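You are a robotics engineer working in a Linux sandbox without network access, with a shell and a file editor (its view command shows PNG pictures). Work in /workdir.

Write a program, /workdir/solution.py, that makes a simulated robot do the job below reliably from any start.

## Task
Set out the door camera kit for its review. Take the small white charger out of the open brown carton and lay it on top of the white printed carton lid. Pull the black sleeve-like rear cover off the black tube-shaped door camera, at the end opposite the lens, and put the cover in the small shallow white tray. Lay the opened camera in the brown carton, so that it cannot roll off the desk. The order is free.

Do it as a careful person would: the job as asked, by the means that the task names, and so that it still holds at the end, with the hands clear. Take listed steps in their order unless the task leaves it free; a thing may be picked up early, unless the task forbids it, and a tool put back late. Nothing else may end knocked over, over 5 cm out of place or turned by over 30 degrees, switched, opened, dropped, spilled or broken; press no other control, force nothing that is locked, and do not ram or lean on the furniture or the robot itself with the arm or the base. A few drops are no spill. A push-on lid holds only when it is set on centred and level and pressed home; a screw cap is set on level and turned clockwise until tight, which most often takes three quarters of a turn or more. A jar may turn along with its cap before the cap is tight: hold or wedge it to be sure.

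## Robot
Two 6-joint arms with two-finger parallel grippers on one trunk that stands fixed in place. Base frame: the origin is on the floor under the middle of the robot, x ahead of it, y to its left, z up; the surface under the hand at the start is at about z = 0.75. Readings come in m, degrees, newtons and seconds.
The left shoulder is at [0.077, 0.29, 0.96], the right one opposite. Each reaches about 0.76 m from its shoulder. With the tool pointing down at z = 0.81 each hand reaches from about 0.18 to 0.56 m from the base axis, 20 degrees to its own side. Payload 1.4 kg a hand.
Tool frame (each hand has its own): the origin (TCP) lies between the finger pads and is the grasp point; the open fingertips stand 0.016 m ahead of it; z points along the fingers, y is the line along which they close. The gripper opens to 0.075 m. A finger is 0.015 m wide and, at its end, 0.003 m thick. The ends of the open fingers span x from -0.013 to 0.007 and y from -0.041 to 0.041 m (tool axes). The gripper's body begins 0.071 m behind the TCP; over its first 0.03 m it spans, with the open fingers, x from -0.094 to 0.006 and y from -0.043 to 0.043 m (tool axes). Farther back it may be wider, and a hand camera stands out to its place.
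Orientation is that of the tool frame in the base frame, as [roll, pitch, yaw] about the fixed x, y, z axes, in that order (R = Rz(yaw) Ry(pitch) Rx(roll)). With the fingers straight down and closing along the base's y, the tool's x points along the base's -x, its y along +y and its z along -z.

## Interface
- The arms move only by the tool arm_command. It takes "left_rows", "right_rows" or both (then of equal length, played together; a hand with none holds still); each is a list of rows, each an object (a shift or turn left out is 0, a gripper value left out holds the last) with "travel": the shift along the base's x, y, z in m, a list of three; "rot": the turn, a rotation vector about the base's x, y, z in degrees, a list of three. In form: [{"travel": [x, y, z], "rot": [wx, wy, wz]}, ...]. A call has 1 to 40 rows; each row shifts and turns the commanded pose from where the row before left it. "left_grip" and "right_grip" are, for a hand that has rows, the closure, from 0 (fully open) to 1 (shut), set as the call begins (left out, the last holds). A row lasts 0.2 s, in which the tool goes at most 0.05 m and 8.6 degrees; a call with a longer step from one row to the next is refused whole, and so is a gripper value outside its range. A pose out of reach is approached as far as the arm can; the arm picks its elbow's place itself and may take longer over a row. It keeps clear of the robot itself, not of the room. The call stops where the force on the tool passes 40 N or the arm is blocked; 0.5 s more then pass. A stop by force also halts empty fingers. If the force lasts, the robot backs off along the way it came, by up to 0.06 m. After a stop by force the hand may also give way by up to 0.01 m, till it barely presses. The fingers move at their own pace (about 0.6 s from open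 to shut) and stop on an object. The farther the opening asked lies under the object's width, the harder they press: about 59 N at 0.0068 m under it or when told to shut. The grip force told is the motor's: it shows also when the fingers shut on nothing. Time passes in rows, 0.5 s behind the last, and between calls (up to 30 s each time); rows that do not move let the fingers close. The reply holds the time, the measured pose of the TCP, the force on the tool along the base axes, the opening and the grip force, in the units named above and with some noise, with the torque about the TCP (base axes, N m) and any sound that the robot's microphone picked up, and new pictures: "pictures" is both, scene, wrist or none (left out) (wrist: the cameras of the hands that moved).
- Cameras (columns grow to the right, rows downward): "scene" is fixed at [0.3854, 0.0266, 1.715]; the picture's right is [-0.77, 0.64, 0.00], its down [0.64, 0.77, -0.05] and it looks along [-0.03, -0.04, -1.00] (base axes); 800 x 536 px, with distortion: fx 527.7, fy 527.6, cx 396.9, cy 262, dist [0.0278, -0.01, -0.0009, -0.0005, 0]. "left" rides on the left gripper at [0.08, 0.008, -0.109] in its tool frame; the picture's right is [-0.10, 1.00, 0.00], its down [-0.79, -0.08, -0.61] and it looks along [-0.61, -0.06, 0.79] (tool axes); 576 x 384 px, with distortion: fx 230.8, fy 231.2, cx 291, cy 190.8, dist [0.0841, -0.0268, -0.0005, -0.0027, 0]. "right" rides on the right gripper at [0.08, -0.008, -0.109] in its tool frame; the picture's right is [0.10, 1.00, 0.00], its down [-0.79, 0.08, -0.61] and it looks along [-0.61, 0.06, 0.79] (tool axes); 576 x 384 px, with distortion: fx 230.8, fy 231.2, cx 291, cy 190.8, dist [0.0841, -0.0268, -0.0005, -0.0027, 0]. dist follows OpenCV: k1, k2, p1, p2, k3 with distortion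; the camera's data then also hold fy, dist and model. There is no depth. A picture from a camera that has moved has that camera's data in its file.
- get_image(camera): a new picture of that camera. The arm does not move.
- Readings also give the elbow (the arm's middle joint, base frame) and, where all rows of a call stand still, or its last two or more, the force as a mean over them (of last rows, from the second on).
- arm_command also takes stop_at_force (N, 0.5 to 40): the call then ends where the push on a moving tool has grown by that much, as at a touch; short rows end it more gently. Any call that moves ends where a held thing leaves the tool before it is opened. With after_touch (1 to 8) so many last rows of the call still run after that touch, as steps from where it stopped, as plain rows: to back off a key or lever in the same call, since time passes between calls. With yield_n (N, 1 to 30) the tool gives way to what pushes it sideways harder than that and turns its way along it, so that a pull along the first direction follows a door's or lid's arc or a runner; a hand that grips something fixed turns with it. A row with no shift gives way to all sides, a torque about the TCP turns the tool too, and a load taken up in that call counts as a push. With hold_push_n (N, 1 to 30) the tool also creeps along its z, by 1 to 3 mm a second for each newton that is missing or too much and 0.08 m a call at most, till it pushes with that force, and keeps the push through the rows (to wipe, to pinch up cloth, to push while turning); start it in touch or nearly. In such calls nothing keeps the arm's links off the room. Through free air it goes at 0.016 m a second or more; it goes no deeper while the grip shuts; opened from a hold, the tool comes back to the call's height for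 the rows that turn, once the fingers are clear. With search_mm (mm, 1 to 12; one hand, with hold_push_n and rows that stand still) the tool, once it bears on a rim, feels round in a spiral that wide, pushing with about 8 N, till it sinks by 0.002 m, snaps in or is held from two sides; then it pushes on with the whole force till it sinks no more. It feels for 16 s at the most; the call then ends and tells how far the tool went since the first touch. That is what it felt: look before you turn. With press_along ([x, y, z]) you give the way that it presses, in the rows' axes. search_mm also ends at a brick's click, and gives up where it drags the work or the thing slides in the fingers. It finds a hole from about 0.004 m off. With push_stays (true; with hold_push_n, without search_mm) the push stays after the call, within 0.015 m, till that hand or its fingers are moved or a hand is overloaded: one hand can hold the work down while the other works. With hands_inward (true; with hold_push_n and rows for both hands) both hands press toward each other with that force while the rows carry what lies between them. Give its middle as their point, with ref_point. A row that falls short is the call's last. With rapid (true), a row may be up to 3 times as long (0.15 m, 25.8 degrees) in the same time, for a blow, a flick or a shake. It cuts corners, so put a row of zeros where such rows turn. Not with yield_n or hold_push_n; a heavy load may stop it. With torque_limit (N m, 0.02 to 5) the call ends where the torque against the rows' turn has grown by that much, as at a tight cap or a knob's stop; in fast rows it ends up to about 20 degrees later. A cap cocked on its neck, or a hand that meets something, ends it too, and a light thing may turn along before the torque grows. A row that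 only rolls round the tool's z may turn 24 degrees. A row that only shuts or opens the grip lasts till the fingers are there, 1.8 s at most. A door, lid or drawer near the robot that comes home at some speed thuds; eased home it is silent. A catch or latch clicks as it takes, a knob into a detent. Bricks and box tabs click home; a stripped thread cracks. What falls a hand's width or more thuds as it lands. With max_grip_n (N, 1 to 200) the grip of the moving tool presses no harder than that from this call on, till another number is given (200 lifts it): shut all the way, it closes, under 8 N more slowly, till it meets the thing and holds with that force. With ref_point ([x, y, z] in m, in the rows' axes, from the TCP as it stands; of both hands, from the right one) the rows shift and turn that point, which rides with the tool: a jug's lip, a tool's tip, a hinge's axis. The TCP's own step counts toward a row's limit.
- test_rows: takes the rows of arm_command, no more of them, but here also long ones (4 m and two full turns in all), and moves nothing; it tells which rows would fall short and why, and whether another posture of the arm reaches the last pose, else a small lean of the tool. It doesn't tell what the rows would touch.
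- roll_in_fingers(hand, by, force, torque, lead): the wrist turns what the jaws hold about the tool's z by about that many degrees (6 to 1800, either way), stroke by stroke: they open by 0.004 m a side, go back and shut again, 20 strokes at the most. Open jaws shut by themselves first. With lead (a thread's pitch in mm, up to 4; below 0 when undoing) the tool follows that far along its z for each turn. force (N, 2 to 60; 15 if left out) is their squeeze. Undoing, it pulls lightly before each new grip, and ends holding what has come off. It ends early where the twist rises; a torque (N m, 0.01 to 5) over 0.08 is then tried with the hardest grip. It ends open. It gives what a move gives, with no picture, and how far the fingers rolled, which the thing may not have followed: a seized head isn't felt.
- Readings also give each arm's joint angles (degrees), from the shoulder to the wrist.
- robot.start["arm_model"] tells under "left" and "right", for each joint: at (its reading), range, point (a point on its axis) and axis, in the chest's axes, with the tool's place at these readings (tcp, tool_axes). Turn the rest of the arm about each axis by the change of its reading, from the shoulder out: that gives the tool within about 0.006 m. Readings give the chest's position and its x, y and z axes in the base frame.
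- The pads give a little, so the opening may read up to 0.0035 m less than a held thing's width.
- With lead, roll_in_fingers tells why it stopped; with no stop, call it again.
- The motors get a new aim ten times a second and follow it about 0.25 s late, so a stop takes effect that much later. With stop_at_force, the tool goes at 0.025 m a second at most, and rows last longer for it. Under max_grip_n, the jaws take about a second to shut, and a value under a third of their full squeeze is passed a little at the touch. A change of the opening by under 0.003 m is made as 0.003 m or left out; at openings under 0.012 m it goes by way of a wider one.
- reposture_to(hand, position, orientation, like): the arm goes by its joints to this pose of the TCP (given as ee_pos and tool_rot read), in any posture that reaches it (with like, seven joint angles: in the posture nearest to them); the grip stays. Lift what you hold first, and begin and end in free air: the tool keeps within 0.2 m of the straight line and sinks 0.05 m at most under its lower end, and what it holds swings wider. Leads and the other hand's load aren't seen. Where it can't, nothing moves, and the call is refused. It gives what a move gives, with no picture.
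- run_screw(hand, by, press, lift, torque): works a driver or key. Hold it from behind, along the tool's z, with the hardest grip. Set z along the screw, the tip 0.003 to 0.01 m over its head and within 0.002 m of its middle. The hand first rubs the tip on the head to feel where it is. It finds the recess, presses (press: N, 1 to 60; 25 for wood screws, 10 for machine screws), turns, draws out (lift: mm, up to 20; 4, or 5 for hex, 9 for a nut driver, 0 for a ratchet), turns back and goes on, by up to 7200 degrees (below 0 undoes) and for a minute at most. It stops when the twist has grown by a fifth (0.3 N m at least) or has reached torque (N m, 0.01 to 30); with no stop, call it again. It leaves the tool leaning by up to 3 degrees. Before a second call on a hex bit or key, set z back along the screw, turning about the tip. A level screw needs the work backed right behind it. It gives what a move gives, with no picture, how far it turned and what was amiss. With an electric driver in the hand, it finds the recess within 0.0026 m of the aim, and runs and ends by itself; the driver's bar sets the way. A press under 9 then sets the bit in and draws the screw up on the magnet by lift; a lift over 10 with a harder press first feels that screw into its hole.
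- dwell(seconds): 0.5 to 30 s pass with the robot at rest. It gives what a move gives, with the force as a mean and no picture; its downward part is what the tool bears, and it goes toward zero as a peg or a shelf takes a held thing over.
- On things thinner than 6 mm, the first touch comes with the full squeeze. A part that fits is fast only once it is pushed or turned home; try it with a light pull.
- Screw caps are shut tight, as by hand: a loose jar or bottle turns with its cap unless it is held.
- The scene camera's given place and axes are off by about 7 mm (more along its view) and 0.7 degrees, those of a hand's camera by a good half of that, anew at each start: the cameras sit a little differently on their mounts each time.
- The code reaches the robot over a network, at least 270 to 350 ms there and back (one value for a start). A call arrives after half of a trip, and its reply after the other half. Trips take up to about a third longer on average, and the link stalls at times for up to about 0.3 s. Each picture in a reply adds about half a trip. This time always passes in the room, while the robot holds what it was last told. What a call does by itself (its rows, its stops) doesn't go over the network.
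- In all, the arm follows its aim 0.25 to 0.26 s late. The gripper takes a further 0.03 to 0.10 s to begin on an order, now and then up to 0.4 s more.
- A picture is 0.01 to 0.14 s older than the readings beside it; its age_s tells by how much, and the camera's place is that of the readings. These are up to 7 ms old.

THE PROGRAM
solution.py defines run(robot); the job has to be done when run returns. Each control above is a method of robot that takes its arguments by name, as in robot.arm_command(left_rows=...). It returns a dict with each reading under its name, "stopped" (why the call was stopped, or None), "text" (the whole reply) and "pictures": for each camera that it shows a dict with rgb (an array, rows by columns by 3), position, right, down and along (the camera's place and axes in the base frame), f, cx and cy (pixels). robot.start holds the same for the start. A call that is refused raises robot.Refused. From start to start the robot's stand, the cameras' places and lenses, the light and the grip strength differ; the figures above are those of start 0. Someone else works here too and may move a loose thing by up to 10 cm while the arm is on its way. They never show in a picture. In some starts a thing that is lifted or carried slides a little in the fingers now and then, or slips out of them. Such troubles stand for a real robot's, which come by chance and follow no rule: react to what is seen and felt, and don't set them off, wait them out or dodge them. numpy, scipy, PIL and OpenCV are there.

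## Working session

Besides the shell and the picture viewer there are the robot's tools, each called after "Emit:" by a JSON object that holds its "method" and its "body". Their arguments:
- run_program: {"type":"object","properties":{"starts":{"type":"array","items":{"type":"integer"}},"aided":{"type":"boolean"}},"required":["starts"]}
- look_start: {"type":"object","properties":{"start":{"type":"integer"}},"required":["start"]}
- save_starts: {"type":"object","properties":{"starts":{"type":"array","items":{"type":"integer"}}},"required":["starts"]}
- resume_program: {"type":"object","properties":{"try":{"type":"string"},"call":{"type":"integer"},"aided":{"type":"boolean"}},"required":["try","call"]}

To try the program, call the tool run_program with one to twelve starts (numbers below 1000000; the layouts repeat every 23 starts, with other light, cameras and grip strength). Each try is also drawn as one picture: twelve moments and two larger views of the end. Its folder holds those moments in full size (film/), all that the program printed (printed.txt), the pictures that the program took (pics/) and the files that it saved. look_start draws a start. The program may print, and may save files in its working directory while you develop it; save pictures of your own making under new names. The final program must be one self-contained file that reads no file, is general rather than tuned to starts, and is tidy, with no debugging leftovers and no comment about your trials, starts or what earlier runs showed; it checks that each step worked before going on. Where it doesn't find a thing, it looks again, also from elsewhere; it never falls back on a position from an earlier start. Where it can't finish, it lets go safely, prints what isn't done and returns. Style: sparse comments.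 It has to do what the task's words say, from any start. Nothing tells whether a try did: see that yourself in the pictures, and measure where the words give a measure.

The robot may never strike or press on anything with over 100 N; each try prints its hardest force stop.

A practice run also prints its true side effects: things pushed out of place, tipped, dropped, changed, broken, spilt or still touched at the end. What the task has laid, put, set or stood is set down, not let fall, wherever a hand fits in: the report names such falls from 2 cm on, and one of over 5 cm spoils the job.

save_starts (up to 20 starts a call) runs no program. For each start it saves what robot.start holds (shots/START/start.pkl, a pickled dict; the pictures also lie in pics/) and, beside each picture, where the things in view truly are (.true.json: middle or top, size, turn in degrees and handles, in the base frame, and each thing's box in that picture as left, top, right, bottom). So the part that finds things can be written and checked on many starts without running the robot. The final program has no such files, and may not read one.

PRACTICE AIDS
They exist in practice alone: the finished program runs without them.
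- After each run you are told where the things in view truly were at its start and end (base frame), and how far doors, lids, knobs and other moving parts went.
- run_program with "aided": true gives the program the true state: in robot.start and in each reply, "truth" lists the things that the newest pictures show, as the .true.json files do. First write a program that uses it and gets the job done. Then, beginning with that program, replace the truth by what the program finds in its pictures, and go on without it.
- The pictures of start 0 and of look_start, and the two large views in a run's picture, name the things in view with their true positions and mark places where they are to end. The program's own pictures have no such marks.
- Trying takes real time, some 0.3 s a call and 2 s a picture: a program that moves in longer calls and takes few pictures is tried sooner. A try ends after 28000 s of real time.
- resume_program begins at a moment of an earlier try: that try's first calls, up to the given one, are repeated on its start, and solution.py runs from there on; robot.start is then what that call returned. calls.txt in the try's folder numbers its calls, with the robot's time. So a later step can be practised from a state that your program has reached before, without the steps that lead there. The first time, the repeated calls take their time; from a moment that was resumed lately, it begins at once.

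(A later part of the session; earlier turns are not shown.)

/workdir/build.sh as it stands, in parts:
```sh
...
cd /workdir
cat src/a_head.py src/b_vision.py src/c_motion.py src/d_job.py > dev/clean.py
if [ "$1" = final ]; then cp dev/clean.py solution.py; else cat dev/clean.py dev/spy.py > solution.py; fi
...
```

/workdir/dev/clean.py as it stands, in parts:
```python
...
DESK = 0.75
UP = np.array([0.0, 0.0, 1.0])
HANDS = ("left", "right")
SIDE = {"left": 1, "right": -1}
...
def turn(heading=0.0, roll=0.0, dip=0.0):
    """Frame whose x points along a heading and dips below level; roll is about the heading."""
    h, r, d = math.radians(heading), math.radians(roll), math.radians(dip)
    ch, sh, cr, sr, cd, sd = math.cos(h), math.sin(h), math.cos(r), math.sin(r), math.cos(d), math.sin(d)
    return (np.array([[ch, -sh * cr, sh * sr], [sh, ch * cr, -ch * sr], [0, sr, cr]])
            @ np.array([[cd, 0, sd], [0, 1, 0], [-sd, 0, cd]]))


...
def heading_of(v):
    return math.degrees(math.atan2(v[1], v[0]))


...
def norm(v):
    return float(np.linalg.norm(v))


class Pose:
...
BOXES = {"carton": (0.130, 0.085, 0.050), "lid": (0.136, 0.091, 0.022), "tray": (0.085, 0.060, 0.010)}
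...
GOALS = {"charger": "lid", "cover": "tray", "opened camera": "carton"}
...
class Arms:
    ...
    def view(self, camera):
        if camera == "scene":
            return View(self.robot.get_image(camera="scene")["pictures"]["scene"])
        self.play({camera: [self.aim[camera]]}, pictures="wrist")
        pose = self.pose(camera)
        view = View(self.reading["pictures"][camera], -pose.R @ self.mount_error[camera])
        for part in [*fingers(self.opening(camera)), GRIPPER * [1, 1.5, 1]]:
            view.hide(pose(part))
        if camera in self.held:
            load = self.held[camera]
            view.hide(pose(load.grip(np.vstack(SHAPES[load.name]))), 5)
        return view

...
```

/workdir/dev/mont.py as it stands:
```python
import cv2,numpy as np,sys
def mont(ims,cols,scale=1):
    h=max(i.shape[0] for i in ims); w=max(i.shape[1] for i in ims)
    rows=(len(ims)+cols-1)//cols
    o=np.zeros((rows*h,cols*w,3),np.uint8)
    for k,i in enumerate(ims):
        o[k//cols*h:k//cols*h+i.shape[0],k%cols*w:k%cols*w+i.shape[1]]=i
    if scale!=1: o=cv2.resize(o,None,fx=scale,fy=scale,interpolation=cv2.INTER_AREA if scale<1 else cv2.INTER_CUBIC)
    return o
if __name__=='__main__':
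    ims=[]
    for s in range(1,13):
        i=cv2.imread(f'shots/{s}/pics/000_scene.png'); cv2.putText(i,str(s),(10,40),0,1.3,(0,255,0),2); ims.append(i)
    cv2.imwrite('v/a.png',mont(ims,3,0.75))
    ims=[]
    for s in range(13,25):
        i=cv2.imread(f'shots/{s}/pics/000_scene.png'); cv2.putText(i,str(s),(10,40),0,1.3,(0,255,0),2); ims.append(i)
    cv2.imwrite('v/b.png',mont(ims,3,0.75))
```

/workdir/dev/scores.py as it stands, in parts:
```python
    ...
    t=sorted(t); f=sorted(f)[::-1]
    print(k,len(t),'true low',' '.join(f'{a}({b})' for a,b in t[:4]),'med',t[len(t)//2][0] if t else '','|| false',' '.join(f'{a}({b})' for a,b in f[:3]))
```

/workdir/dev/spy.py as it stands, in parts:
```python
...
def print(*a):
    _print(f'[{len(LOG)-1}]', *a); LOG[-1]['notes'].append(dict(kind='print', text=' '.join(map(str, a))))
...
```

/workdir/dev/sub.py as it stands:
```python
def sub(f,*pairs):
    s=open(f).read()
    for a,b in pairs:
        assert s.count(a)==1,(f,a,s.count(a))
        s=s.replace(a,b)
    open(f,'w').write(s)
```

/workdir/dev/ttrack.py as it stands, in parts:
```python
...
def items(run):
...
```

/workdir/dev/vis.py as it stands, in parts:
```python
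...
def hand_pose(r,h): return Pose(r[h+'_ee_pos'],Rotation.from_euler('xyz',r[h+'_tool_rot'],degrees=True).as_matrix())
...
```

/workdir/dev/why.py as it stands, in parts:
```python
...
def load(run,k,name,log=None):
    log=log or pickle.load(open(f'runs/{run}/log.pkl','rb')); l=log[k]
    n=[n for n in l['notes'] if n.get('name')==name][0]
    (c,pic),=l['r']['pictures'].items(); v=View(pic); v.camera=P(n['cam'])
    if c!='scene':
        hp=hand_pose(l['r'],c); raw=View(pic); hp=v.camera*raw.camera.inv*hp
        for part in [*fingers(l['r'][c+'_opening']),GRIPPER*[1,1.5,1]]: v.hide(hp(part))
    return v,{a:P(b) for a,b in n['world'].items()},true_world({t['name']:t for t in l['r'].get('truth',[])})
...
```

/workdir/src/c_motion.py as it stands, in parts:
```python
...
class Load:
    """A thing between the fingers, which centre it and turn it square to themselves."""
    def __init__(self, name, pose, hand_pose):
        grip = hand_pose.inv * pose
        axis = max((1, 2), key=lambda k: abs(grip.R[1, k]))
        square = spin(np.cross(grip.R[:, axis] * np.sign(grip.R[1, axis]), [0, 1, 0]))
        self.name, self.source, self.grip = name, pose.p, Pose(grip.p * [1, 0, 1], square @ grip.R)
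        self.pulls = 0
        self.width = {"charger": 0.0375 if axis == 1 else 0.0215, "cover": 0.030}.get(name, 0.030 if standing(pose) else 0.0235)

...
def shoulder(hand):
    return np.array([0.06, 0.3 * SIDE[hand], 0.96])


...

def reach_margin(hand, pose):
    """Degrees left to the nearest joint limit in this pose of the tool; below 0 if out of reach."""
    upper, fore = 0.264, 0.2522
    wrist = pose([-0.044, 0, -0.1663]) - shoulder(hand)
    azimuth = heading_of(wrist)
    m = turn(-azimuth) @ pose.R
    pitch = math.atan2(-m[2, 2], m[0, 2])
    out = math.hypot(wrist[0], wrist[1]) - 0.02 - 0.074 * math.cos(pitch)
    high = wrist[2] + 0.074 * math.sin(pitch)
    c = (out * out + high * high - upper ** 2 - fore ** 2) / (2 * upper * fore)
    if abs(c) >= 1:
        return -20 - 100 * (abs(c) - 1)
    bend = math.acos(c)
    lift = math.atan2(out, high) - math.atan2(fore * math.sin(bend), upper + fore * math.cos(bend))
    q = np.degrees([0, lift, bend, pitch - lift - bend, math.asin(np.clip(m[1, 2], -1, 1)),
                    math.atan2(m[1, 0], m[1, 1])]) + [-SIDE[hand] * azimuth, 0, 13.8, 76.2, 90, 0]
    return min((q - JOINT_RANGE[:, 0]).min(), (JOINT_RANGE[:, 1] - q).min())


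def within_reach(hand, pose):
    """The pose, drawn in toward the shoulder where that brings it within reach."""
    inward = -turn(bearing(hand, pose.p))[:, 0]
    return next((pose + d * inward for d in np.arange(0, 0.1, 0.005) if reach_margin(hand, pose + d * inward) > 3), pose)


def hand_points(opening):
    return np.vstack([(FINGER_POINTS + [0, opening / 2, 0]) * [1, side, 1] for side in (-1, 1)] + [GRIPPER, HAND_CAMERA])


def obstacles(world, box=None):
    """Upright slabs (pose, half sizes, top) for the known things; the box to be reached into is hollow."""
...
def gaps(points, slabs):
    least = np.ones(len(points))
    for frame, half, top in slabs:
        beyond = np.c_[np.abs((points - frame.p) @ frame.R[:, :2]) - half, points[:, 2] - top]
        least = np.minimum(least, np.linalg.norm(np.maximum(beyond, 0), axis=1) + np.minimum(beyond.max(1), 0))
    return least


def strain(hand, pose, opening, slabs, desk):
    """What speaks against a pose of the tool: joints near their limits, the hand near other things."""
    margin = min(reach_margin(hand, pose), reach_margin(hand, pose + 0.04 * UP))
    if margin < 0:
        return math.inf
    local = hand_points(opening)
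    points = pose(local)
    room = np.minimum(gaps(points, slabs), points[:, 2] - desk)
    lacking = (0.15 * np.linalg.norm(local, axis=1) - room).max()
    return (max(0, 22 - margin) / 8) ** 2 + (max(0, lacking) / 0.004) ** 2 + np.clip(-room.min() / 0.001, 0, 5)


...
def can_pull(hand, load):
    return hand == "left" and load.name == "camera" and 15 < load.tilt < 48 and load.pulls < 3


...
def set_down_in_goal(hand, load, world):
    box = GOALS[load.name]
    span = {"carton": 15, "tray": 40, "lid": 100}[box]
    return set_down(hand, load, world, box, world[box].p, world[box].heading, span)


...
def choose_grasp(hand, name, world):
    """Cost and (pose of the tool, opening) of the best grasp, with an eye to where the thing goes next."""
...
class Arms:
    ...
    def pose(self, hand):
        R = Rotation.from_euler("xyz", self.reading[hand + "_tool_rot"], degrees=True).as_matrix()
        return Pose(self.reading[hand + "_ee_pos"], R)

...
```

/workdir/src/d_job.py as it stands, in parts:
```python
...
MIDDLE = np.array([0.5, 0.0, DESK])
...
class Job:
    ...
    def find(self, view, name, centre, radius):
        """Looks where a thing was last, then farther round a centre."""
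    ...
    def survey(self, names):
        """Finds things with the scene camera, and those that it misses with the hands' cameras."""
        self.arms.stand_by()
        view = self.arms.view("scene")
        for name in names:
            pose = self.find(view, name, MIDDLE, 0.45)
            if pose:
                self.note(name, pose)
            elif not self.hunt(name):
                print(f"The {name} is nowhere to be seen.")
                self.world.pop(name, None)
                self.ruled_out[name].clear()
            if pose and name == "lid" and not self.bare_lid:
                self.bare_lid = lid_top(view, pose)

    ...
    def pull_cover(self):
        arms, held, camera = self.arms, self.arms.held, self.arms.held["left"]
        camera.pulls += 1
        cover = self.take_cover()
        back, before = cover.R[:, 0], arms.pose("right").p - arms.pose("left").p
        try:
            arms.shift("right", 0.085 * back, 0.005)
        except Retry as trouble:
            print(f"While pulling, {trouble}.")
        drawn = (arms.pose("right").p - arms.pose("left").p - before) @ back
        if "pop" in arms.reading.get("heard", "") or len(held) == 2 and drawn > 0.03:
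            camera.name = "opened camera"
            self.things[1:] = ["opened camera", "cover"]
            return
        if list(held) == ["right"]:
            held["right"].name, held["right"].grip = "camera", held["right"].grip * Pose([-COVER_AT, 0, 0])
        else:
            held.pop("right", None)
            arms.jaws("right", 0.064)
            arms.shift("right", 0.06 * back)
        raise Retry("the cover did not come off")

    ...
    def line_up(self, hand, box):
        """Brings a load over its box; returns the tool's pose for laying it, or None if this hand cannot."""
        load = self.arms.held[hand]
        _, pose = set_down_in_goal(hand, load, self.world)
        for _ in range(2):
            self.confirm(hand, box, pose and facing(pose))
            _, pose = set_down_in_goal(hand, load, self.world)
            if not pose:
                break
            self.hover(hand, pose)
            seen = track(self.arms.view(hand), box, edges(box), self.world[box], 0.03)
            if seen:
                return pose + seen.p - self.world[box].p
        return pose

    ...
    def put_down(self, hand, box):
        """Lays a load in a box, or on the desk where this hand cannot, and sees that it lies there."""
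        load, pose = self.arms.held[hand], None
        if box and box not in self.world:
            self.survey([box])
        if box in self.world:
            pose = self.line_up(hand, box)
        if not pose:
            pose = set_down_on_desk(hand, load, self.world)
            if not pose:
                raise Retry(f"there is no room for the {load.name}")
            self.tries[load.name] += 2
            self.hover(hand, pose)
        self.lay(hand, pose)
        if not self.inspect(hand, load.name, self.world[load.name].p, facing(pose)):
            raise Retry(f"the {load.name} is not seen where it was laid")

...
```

View /workdir/v/a.png

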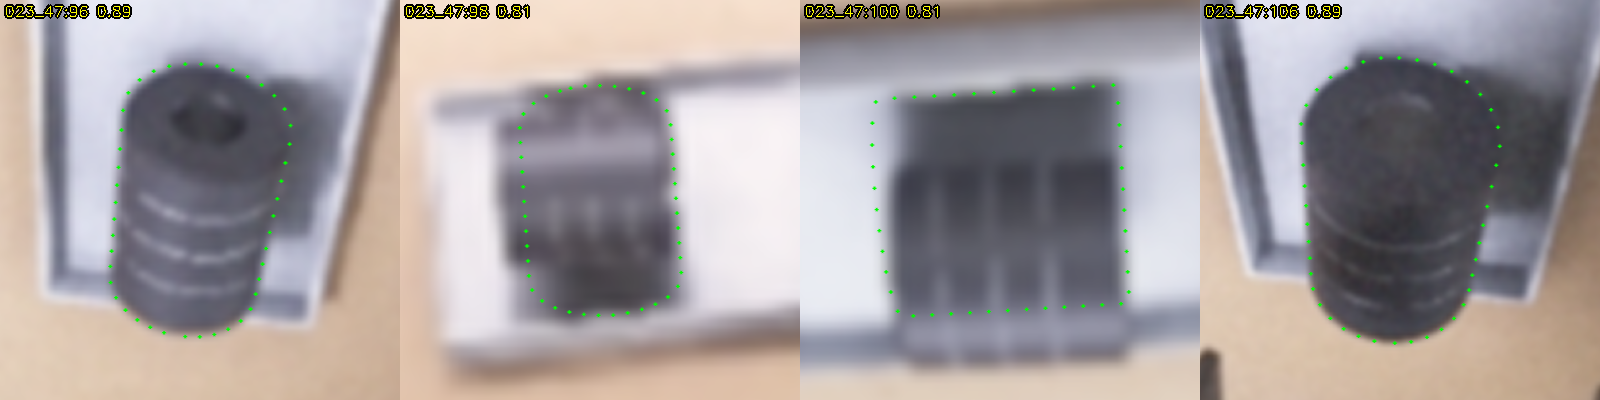

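```bash
cd /workdir && cat > dev/elbow.py <<'EOF'
from vis import *
import pickle,sys,glob
rows=[]; ph={}
for run in sorted(sum([glob.glob('runs/'+g) for g in sys.argv[1:]],[])):
    try: log=pickle.load(open(run+'/log.pkl','rb'))
    except Exception: continue
    T={t['name']:t for t in log[0]['r'].get('truth',[])}
    lay='?' if 'camera carton' not in T else 'C' if T['camera carton']['centre'][0]>.57 else 'B' if T['camera carton']['centre'][1]>.15 else 'A'
    best={}
    for l in log:
        r=l['r']
        if l['call']!='arm_command': continue
        for h in HANDS:
            if h in l['aim'] and ('lay' in l['tag'] or 'sink' in l['tag'] or 'follow' in l['tag']) and r[h+'_ee_pos'][2]<.88 and r[h+'_ee_pos'][0]>.5:
                q=r[h+'_joint angles'][3]; F=norm(r[h+'_wrist_force']); rows.append((q,F))
                key=(lay,l['tag'].split('/')[0],h); b=best.setdefault(key,[99,0]); b[0]=min(b[0],q); b[1]=max(b[1],F)
    for k,b in best.items(): ph.setdefault(k,[]).append(b)
rows=np.array(rows)
for a in range(15,70,5):
    s=rows[(rows[:,0]>=a)&(rows[:,0]<a+5)]
    if len(s): print(a,len(s),np.percentile(s[:,1],[50,90,100]).round())
for k,v in sorted(ph.items()):
    v=np.array(v)
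    if len(v)>2: print(k,len(v),'min elbow',np.percentile(v[:,0],[0,50]).round(),'maxF',np.percentile(v[:,1],[50,100]).round())
EOF
python3 dev/elbow.py '01[2-9]*' '02*'
```

```text
15 3 [6. 8. 8.]
20 11 [ 9. 11. 30.]
25 13 [ 9. 23. 35.]
30 28 [ 7. 12. 15.]
35 34 [ 6. 14. 18.]
40 56 [ 6. 13. 16.]
45 123 [ 4. 10. 16.]
50 147 [ 4.  9. 16.]
55 92 [ 4. 10. 15.]
60 58 [ 4. 10. 13.]
65 34 [ 4.  8. 11.]
('A', 'pick:charger', 'left') 5 min elbow [30. 36.] maxF [ 9. 12.]
('A', 'put_down:cover', 'right') 5 min elbow [78. 84.] maxF [7. 9.]
('A', 'put_down:opened camera', 'left') 5 min elbow [35. 41.] maxF [12. 17.]
('B', 'pick:charger', 'left') 14 min elbow [38. 42.] maxF [ 8. 13.]
('B', 'put_down:cover', 'right') 14 min elbow [40. 79.] maxF [ 8. 14.]
('B', 'put_down:opened camera', 'left') 13 min elbow [54. 60.] maxF [ 8. 13.]
('C', 'pick:charger', 'left') 22 min elbow [28. 37.] maxF [ 8. 35.]
('C', 'put_down:cover', 'right') 24 min elbow [30. 53.] maxF [11. 18.]
('C', 'put_down:opened camera', 'left') 21 min elbow [20. 45.] maxF [11. 30.]
```

```bash
cd /workdir && cat > /tmp/e.py <<'EOF'
import sys; sys.path.insert(0,'dev')
from sub import sub
sub('src/c_motion.py',
('''def reach_margin(hand, pose):
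    """Degrees left to the nearest joint limit in this pose of the tool; below 0 if out of reach."""
''','''def joint_angles(hand, pose):
    """The angles of the six joints for a pose of the tool; the elbow's goes out of range where the arm is too short."""
'''),
('''    if abs(c) >= 1:
        return -20 - 100 * (abs(c) - 1)
    bend = math.acos(c)
''','''    bend = math.acos(np.clip(c, -1, 1)) - max(0, c - 1)
'''),
('''    q = np.degrees([0, lift, bend, pitch - lift - bend, math.asin(np.clip(m[1, 2], -1, 1)),
                    math.atan2(m[1, 0], m[1, 1])]) + [-SIDE[hand] * azimuth, 0, 13.8, 76.2, 90, 0]
    return min(''','''    return np.degrees([0, lift, bend, pitch - lift - bend, math.asin(np.clip(m[1, 2], -1, 1)),
                       math.atan2(m[1, 0], m[1, 1])]) + [-SIDE[hand] * azimuth, 0, 13.8, 76.2, 90, 0]


def reach_margin(hand, pose):
    """Degrees left to the nearest joint limit; below 0 if out of reach."""
    q = joint_angles(hand, pose)
    return min('''),
('np.arange(0, 0.1, 0.005) if reach_margin','np.arange(0, 0.4, 0.005) if reach_margin'),
('''    return (max(0, 22 - margin) / 8) ** 2 + (max(0, lacking) / 0.004) ** 2 + np.clip(-room.min() / 0.001, 0, 5)
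''','''    stretch = min(max(0, 50 - joint_angles(hand, pose)[2]) / 6, 3)
    return (max(0, 22 - margin) / 8) ** 2 + stretch ** 2 + (max(0, lacking) / 0.004) ** 2 + np.clip(-room.min() / 0.001, 0, 5)
'''),
('''"""What speaks against a pose of the tool: joints near their limits, the hand near other things."""''','''"""What speaks against a pose of the tool: joints near their limits, a stretched arm, other things near."""'''))
EOF
cp src/c_motion.py /tmp/c_old.py; cat > dev/plan.py <<'EOF'
from vis import *
def desc(h,p,op,slabs):
    hh,roll,dip=Rotation.from_matrix(p.R*[-1,1,-1]).as_euler('ZXY',degrees=True)
    m=p.R; upper,fore=.264,.2522
    def el(pose):
        wrist=pose([-0.044,0,-0.1663])-shoulder(h); m=turn(-heading_of(wrist))@pose.R; pitch=math.atan2(-m[2,2],m[0,2])
        out=math.hypot(*wrist[:2])-.02-.074*math.cos(pitch); high=wrist[2]+.074*math.sin(pitch)
        return math.degrees(math.acos(min(1,(out*out+high*high-upper**2-fore**2)/(2*upper*fore))))+13.8
    return f'{h[0]} hd{hh:.0f} tilt{-dip:.0f} roll{roll:.0f} elbow {el(p):.0f}/{el(p+.055*UP):.0f} marg {reach_margin(h,p):.0f} gap {gaps(p(hand_points(op)),slabs).min()*1000:.0f}'
for nm,off in (('A',(0,0)),('B',(0,.071)),('C',(.035,.106))):
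  for err in ((0,0),(.012,0)):
    o=np.r_[np.add(off,err),0]
    W={'carton':Pose(np.array([0.551,0.1,DESK])+o,turn(45)),'lid':Pose(np.array([0.29,-0.106,DESK])+o,turn(45)),'tray':Pose(np.array([0.587,-0.134,DESK])+o,turn(45)),
       'camera':Pose(np.array([.467,-.018,.767])+o,turn(43,0,-3)),'charger':Pose(np.array([.539,.111,.779])+o,turn(-45,0,59))}
    c,(g,op)=choose_grasp('left','charger',W); L=Load('charger',W['charger'],g); w={k:v for k,v in W.items() if k!='charger'}
    print(nm,err,'charger',round(c,1),desc('left',g,op,obstacles(w,'carton')))
    c,p=set_down_in_goal('left',L,w); print('      on lid',round(c,1),desc('left',p,L.width+.01,obstacles(w,'lid')),'lean',round(math.degrees(math.asin((p*L.grip).R[2,0]))))
    c,(g,op)=choose_grasp('left','camera',w); L=Load('opened camera',W['camera'],g); del w['camera']
    print('      camera',round(c,1),desc('left',g,op,obstacles(w)))
    c,p=set_down_in_goal('left',L,w); print('      in carton',round(c,1),desc('left',p,L.width+.01,obstacles(w,'carton')),'lean',round(math.degrees(math.asin((p*L.grip).R[2,0]))),'hd',round((p*L.grip).heading))
EOF
python3 dev/plan.py > /tmp/old.txt; python3 /tmp/e.py; python3 dev/plan.py > /tmp/new.txt; diff -y -W 200 /tmp/old.txt /tmp/new.txt | expand | sed 's/   */  /g'
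```

```text
A (0, 0) charger 1.6 l hd-45 tilt10 roll0 elbow 50/40 marg 30 gap 4  A (0, 0) charger 1.6 l hd-45 tilt10 roll0 elbow 50/40 marg 30 gap 4
  on lid 1.1 l hd-135 tilt44 roll0 elbow 81/77 marg 33 gap 5 lean -25  on lid 1.1 l hd-135 tilt44 roll0 elbow 81/77 marg 33 gap 5 lean -25
  camera 0.9 l hd43 tilt30 roll0 elbow 49/42 marg 25 gap 34  camera 0.9 l hd43 tilt30 roll0 elbow 49/42 marg 25 gap 34
  in carton 0.0 l hd45 tilt28 roll0 elbow 54/47 marg 34 gap 9 lean 1 hd 45  in carton 0.0 l hd45 tilt28 roll0 elbow 54/47 marg 34 gap 9 lean 1 hd 45
A (0.012, 0) charger 2.2 l hd-45 tilt15 roll0 elbow 55/47 marg 35 gap 3  A (0.012, 0) charger 2.2 l hd-45 tilt15 roll0 elbow 55/47 marg 35 gap 3
  on lid 1.1 l hd-120 tilt52 roll0 elbow 97/94 marg 39 gap 3 lean -22  on lid 1.1 l hd-120 tilt52 roll0 elbow 97/94 marg 39 gap 3 lean -22
  camera 1.4 l hd43 tilt30 roll0 elbow 43/34 marg 22 gap 34  |  camera 2.0 l hd43 tilt35 roll-6 elbow 60/54 marg 29 gap 21
  in carton 0.0 l hd45 tilt28 roll0 elbow 46/38 marg 26 gap 9 lean 1 hd 45  |  in carton 0.0 l hd45 tilt32 roll0 elbow 50/43 marg 30 gap 9 lean 0 hd 45
B (0, 0) charger 1.4 l hd-45 tilt5 roll0 elbow 51/42 marg 26 gap 5  B (0, 0) charger 1.4 l hd-45 tilt5 roll0 elbow 51/42 marg 26 gap 5
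  on lid 1.0 l hd-135 tilt40 roll0 elbow 97/93 marg 26 gap 4 lean -24  on lid 1.0 l hd-135 tilt40 roll0 elbow 97/93 marg 26 gap 4 lean -24
  camera 0.6 l hd43 tilt30 roll0 elbow 77/73 marg 37 gap 34  camera 0.6 l hd43 tilt30 roll0 elbow 77/73 marg 37 gap 34
  in carton 0.0 l hd45 tilt28 roll0 elbow 71/66 marg 47 gap 9 lean 1 hd 45  in carton 0.0 l hd45 tilt28 roll0 elbow 71/66 marg 47 gap 9 lean 1 hd 45
B (0.012, 0) charger 1.6 l hd-45 tilt10 roll0 elbow 56/47 marg 32 gap 4  B (0.012, 0) charger 1.6 l hd-45 tilt10 roll0 elbow 56/47 marg 32 gap 4
  on lid 1.1 l hd-135 tilt44 roll0 elbow 93/89 marg 22 gap 5 lean -25  on lid 1.1 l hd-135 tilt44 roll0 elbow 93/89 marg 22 gap 5 lean -25
  camera 0.6 l hd43 tilt30 roll0 elbow 73/69 marg 38 gap 34  camera 0.6 l hd43 tilt30 roll0 elbow 73/69 marg 38 gap 34
  in carton 0.0 l hd45 tilt28 roll0 elbow 66/61 marg 45 gap 9 lean 1 hd 45  in carton 0.0 l hd45 tilt28 roll0 elbow 66/61 marg 45 gap 9 lean 1 hd 45
C (0, 0) charger 2.1 l hd-45 tilt10 roll0 elbow 44/32 marg 24 gap 4  |  C (0, 0) charger 2.2 l hd-45 tilt15 roll0 elbow 56/48 marg 36 gap 3
  on lid 1.1 l hd-120 tilt44 roll-0 elbow 106/102 marg 35 gap 5 lean -25  |  on lid 1.1 l hd-120 tilt52 roll0 elbow 106/102 marg 31 gap 3 lean -22
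  camera 0.6 l hd43 tilt30 roll0 elbow 76/71 marg 44 gap 34  camera 0.6 l hd43 tilt30 roll0 elbow 76/71 marg 44 gap 34
  in carton 0.0 l hd45 tilt28 roll0 elbow 61/55 marg 41 gap 9 lean 1 hd 45  in carton 0.0 l hd45 tilt28 roll0 elbow 61/55 marg 41 gap 9 lean 1 hd 45
C (0.012, 0) charger 2.2 l hd-45 tilt15 roll0 elbow 49/38 marg 29 gap 3  C (0.012, 0) charger 2.2 l hd-45 tilt15 roll0 elbow 49/38 marg 29 gap 3
  on lid 1.1 l hd-120 tilt52 roll0 elbow 102/99 marg 29 gap 3 lean -22  on lid 1.1 l hd-120 tilt52 roll0 elbow 102/99 marg 29 gap 3 lean -22
  camera 0.6 l hd43 tilt30 roll0 elbow 72/67 marg 43 gap 34  camera 0.6 l hd43 tilt30 roll0 elbow 72/67 marg 43 gap 34
  in carton 0.0 l hd45 tilt28 roll0 elbow 54/48 marg 34 gap 9 lean 1 hd 45  in carton 0.0 l hd45 tilt28 roll0 elbow 54/48 marg 34 gap 9 lean 1 hd 45
```

```bash
cd /workdir && python3 dev/lv.py 023_start53 0 100 | cut -c1-200 | grep -v "survey/view" | grep -v "!!" | tail -22;  cat > /tmp/s.py <<'EOF'
import sys; sys.path.insert(0,'dev')
from vis import *
import pickle
log=pickle.load(open('runs/023_start53/log.pkl','rb'))
for k in (7,9,19,28,30,57,58,59,60,74,76,77,78,92,93,94,100,101,102,103):
    r=log[k]['r']
    if 'left_ee_pos' not in r: continue
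    p=hand_pose(r,'left'); hh,roll,dip=Rotation.from_matrix(p.R*[-1,1,-1]).as_euler('ZXY',degrees=True)
    print(k,log[k]['tag'][-22:],np.round(p.p,3),f'hd{hh:.0f} tilt{-dip:.0f} roll{roll:.0f}',joint_angles('left',p).round()[2],r['left_joint angles'][3])
EOF
python3 /tmp/s.py
```

```text
27 pick:charger/follow/view  |charge 0.87 d[ 6 -2 7] h8  
29 pick:charger/follow/view  |charge 0.89 d[ 2 -1 6] h7  
34 pd:charger/line_up/confirm/inspect:lid/view  |lid 0.95 d[ 1 -11  4] h7  
37 pd:charger/line_up/view  |lid 0.89 d[ -2 -13  5] h8  
44 pd:charger/inspect:charger/view  |lid 0.94 d[ -1 -12  5] h8 |charge 0.00 |onlid 1.00 d[ 5 -5 5] h-173  
48 pick:camera/plan_grasp/confirm/inspect:camera/view  |camera 0.83 d[26 -8 -4] h7  
51 pick:camera/follow/view  |camera 0.63 d[ 11 -17  3] h7  
53 pick:camera/follow/view  |camera 0.73 d[ 8 -13  2] h8  
63 pull_cover/take_cover/view  |camera 0.86 d[ -7 -16  8] h3  
65 pull_cover/take_cover/view  |camera 0.86 d[ -8 -14  8] h6  
69 pull_cover/shift   pop
72 pd:opened camera/line_up/confirm/inspect:carton/view  |carton 0.89 d[25 0 7] h8 |carton 0.89 d[25 0 7] h8  
73 pd:opened camera/line_up/travel   left hand out of reach, approached as far as the arm can: row 5 (row 5: the arm can't take that pose from this posture; short by 0.004 m and 1.0 degre
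76 pd:opened camera/line_up/view  |carton 0.76 d[23 -3 7] h7  
81 pd:opened camera/line_up/confirm/inspect:carton/view  |carton 0.82 d[21 1 5] h8  
84 pd:opened camera/line_up/view  |carton 0.73 d[24 -5 7] h7  
85 pd:opened camera/lay/settle   left hand out of reach, approached as far as the arm can: row 2 (row 2: the arm can't take that pose from this posture; short by 0.003 m and 0.0 degre
89 pd:opened camera/line_up/confirm/inspect:carton/view  |carton 0.81 d[12 2 -4] h8  
92 pd:opened camera/line_up/view  |carton 0.60 d[28 -4 -4] h7  
93 pd:opened camera/lay/settle   left hand out of reach, approached as far as the arm can: row 3 (row 3: the arm can't take that pose from this posture; short by 0.006 m and 0.0 degre
96 pd:opened camera/line_up/confirm/inspect:carton/view  |carton 0.85 d[22 1 8] h8 |carton 0.84 d[22 1 8] h8  
99 pd:opened camera/line_up/view  |carton 0.75 d[22 -8 8] h7  
7 ck:charger/follow/view [0.567 0.221 0.852] hd-37 tilt11 roll0 30.0 31.0
9 ck:charger/follow/view [0.57  0.222 0.814] hd-38 tilt9 roll-1 30.0 29.6
19 ck:charger/follow/view [0.572 0.223 0.811] hd-37 tilt6 roll6 28.0 28.4
28 pick:charger/settle [0.562 0.229 0.81 ] hd-34 tilt11 roll1 49.0 49.5
30 ck:charger/sink/settle [0.557 0.229 0.787] hd-35 tilt10 roll0 52.0 51.6
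57 ick:camera/sink/settle [0.498 0.056 0.775] hd51 tilt30 roll-1 61.0 61.3
58 pick:camera/grip [0.497 0.057 0.775] hd51 tilt30 roll-1 61.0 61.1
59 over/take_cover/travel [ 0.468 -0.039  0.863] hd-99 tilt36 roll18 87.0 87.4
60 over/take_cover/settle [ 0.464 -0.037  0.854] hd-100 tilt35 roll18 89.0 88.7
74  camera/line_up/travel [0.566 0.218 0.825] hd56 tilt19 roll4 38.0 38.4
76 ed camera/line_up/view [0.58  0.217 0.835] hd56 tilt20 roll0 38.0 37.6
77 ened camera/lay/settle [0.612 0.21  0.86 ] hd56 tilt23 roll-6 21.0 20.2
78 ened camera/lay/settle [0.607 0.212 0.814] hd56 tilt22 roll-3 28.0 27.9
92 ed camera/line_up/view [0.577 0.217 0.831] hd56 tilt20 roll-0 44.0 44.2
93 ened camera/lay/settle [0.605 0.211 0.848] hd56 tilt22 roll-4 22.0 21.5
94 ened camera/lay/settle [0.606 0.212 0.808] hd56 tilt21 roll-2 24.0 24.3
100 ened camera/lay/settle [0.61  0.205 0.836] hd58 tilt25 roll-3 21.0 21.3
101 ened camera/lay/settle [0.592 0.209 0.8  ] hd58 tilt23 roll1 28.0 28.4
102 ened camera/lay/settle [0.59  0.209 0.778] hd58 tilt23 roll2 31.0 31.1
103 ened camera/lay/settle [0.6   0.206 0.789] hd58 tilt24 roll-1 34.0 33.2
```

```bash
cd /workdir && cat > /tmp/e.py <<'EOF'
import sys; sys.path.insert(0,'dev')
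from sub import sub
sub('src/c_motion.py',
('self.pulls = 0','self.tries = 0'),
('load.pulls < 3','load.tries < 4'))
sub('src/d_job.py',
('''        camera.pulls += 1
''',''),
('''            camera.name = "opened camera"
''','''            camera.name, camera.tries = "opened camera", 0
'''),
('''            pose = self.find(view, name, MIDDLE, 0.45)
''','''            centre, radius = (self.world[name].p, 0.15) if name in BOXES and name in self.world else (MIDDLE, 0.45)
            pose = self.find(view, name, centre, radius)
'''),
('''        if box and box not in self.world:
''','''        if box and (box not in self.world or load.tries > 3):
'''),
('''            load = self.arms.held[hand]
            if can_pull(hand, load):
                self.pull_cover()
            else:
                self.put_down(hand, GOALS.get(load.name))
''','''            load = self.arms.held[hand]
            load.tries += 1
            if can_pull(hand, load):
                self.pull_cover()
            else:
                self.put_down(hand, GOALS.get(load.name) if load.tries < 7 else None)
'''))
EOF
python3 /tmp/e.py; ./build.sh; sed -n '/^def search/,/^def track/p' src/b_vision.py; cat dev/ends.py | head -30
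```

```text
1272 solution.py
def search(view, name, world, centre, radius, ruled_out=()):
    """The pose of a thing within a radius of a centre, on the desk or in a box; None if it isn't seen."""
    from_afar, wide = view.pixel_size(np.r_[centre[:2], DESK]) > 0.0015, radius > NEARBY
    spread, heights, least = (FAR_SPREAD, (0,), FAR_SCORE) if from_afar else (NEAR_SPREAD, (-0.012, 0, 0.012), NEAR_SCORE)

    def best_round(spots):
        rough = [f for spot in spots for f in candidates(view, name, world, None, spot, NEARBY, heights)[:max(4, 30 // len(spots))]]
        for box in BOXES if name not in BOXES else ():
            if box in world and norm((world[box].p - centre)[:2]) < radius + 0.04 and (name != "charger" or box == "carton"):
                rough += candidates(view, name, world, box, world[box].p, 0.06)
        rough = [f for f in rough if all(norm((f[1].p - place)[:2]) > 0.03 for place in ruled_out)]
        return best_fit(view, name, world, rough, spread)

    score, pose = best_round([centre, *(patches(view, name, centre, radius) if wide else [])])
    if name in BOXES and pose and norm((pose.p - centre)[:2]) > 0.02:
        score, pose = max((score, pose), best_round([pose.p]), key=lambda f: f[0])
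    return pose if score > (least[name] if wide else max(least[name], FAR_SCORE[name] + 0.15)) else None


def track(view, name, model, pose, radius):
"""ends.py GLOB : last scene picture of each run, rectified to the desk"""
from vis import *
from mont import mont
import sys,glob,json,re
ims=[]
for run in sorted(glob.glob('runs/'+sys.argv[1]),key=lambda r:(r[5:8],int(r.split('start')[1]))):
    f=sorted(glob.glob(run+'/pics/*scene.png'))[-1]; d=json.load(open(f[:-4]+'.json')); d['rgb']=cv2.imread(f)[:,:,::-1]
    d={k:(np.array(v) if isinstance(v,list) else v) for k,v in d.items()}
    v=View(d); gx=np.arange(-.3,.3,.0009); gy=np.arange(-.19,.2,.0009)
    P=Pose([.47,.02,.77],turn(45))(np.stack(np.broadcast_arrays(gx[None],-gy[:,None]-.03,0.),-1))
    im=v.sample(v.project(P))[0][:,:,::-1]-8; im=np.ascontiguousarray((255*(np.clip(im,0,255)/255)**.7).astype(np.uint8))
    cv2.putText(im,run[5:],(5,22),0,0.8,(0,255,255),2); ims.append(im)
c=min(4,len(ims)); cv2.imwrite('v/a.png',mont(ims,c,min(1,1700/c/ims[0].shape[1])))
```

```bash
cd /workdir && cat > dev/first.py <<'EOF'
from vis import *
import pickle,sys,glob
res={}
for run in sorted(sum([glob.glob('runs/'+g) for g in sys.argv[1:]],[])):
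    try: log=pickle.load(open(run+'/log.pkl','rb'))
    except Exception: continue
    sv=[l for l in log if l['call']=='get_image']
    for tag,l in (('first',sv[0]),('last',sv[-1])):
        b={}
        for n in l['notes']:
            if n['kind']=='fit': b[n['name']]=max(b.get(n['name'],0),n['score'])
        for k,v in b.items(): res.setdefault((tag,k),[]).append((round(v,2),run[5:].replace('start','')))
for k,v in sorted(res.items()): v=sorted(v); print(k,len(v),' '.join(f'{a}({b})' for a,b in v[:4]),'med',v[len(v)//2][0])
EOF
python3 dev/first.py '01[78]*' '02[1-9]*'
```

```text
('first', 'camera') 26 0.75(017_23) 0.75(023_48) 0.76(023_47) 0.77(021_39) med 0.79
('first', 'carton') 26 0.68(023_48) 0.69(022_43) 0.7(021_39) 0.7(022_39) med 0.73
('first', 'charger') 26 0.92(023_47) 0.94(017_25) 0.94(022_41) 0.95(018_28) med 0.96
('first', 'lid') 26 0.89(021_39) 0.89(022_39) 0.91(018_30) 0.91(023_48) med 0.95
('first', 'tray') 26 0.85(023_53) 0.86(022_42) 0.86(023_42) 0.87(022_41) med 0.93
('last', 'carton') 26 0.67(022_42) 0.72(023_42) 0.74(022_40) 0.74(023_53) med 0.83
('last', 'charger') 26 0(017_23) 0(017_25) 0(017_26) 0(017_27) med 0
('last', 'cover') 26 0.63(021_39) 0.7(023_49) 0.74(022_39) 0.76(017_25) med 0.84
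('last', 'lid') 26 0.89(021_39) 0.89(022_39) 0.92(023_48) 0.93(023_47) med 0.96
('last', 'opened camera') 26 0.69(018_30) 0.72(022_39) 0.75(018_28) 0.75(023_49) med 0.8
('last', 'tray') 26 0.68(023_47) 0.73(022_42) 0.74(021_39) 0.74(023_53) med 0.84
```

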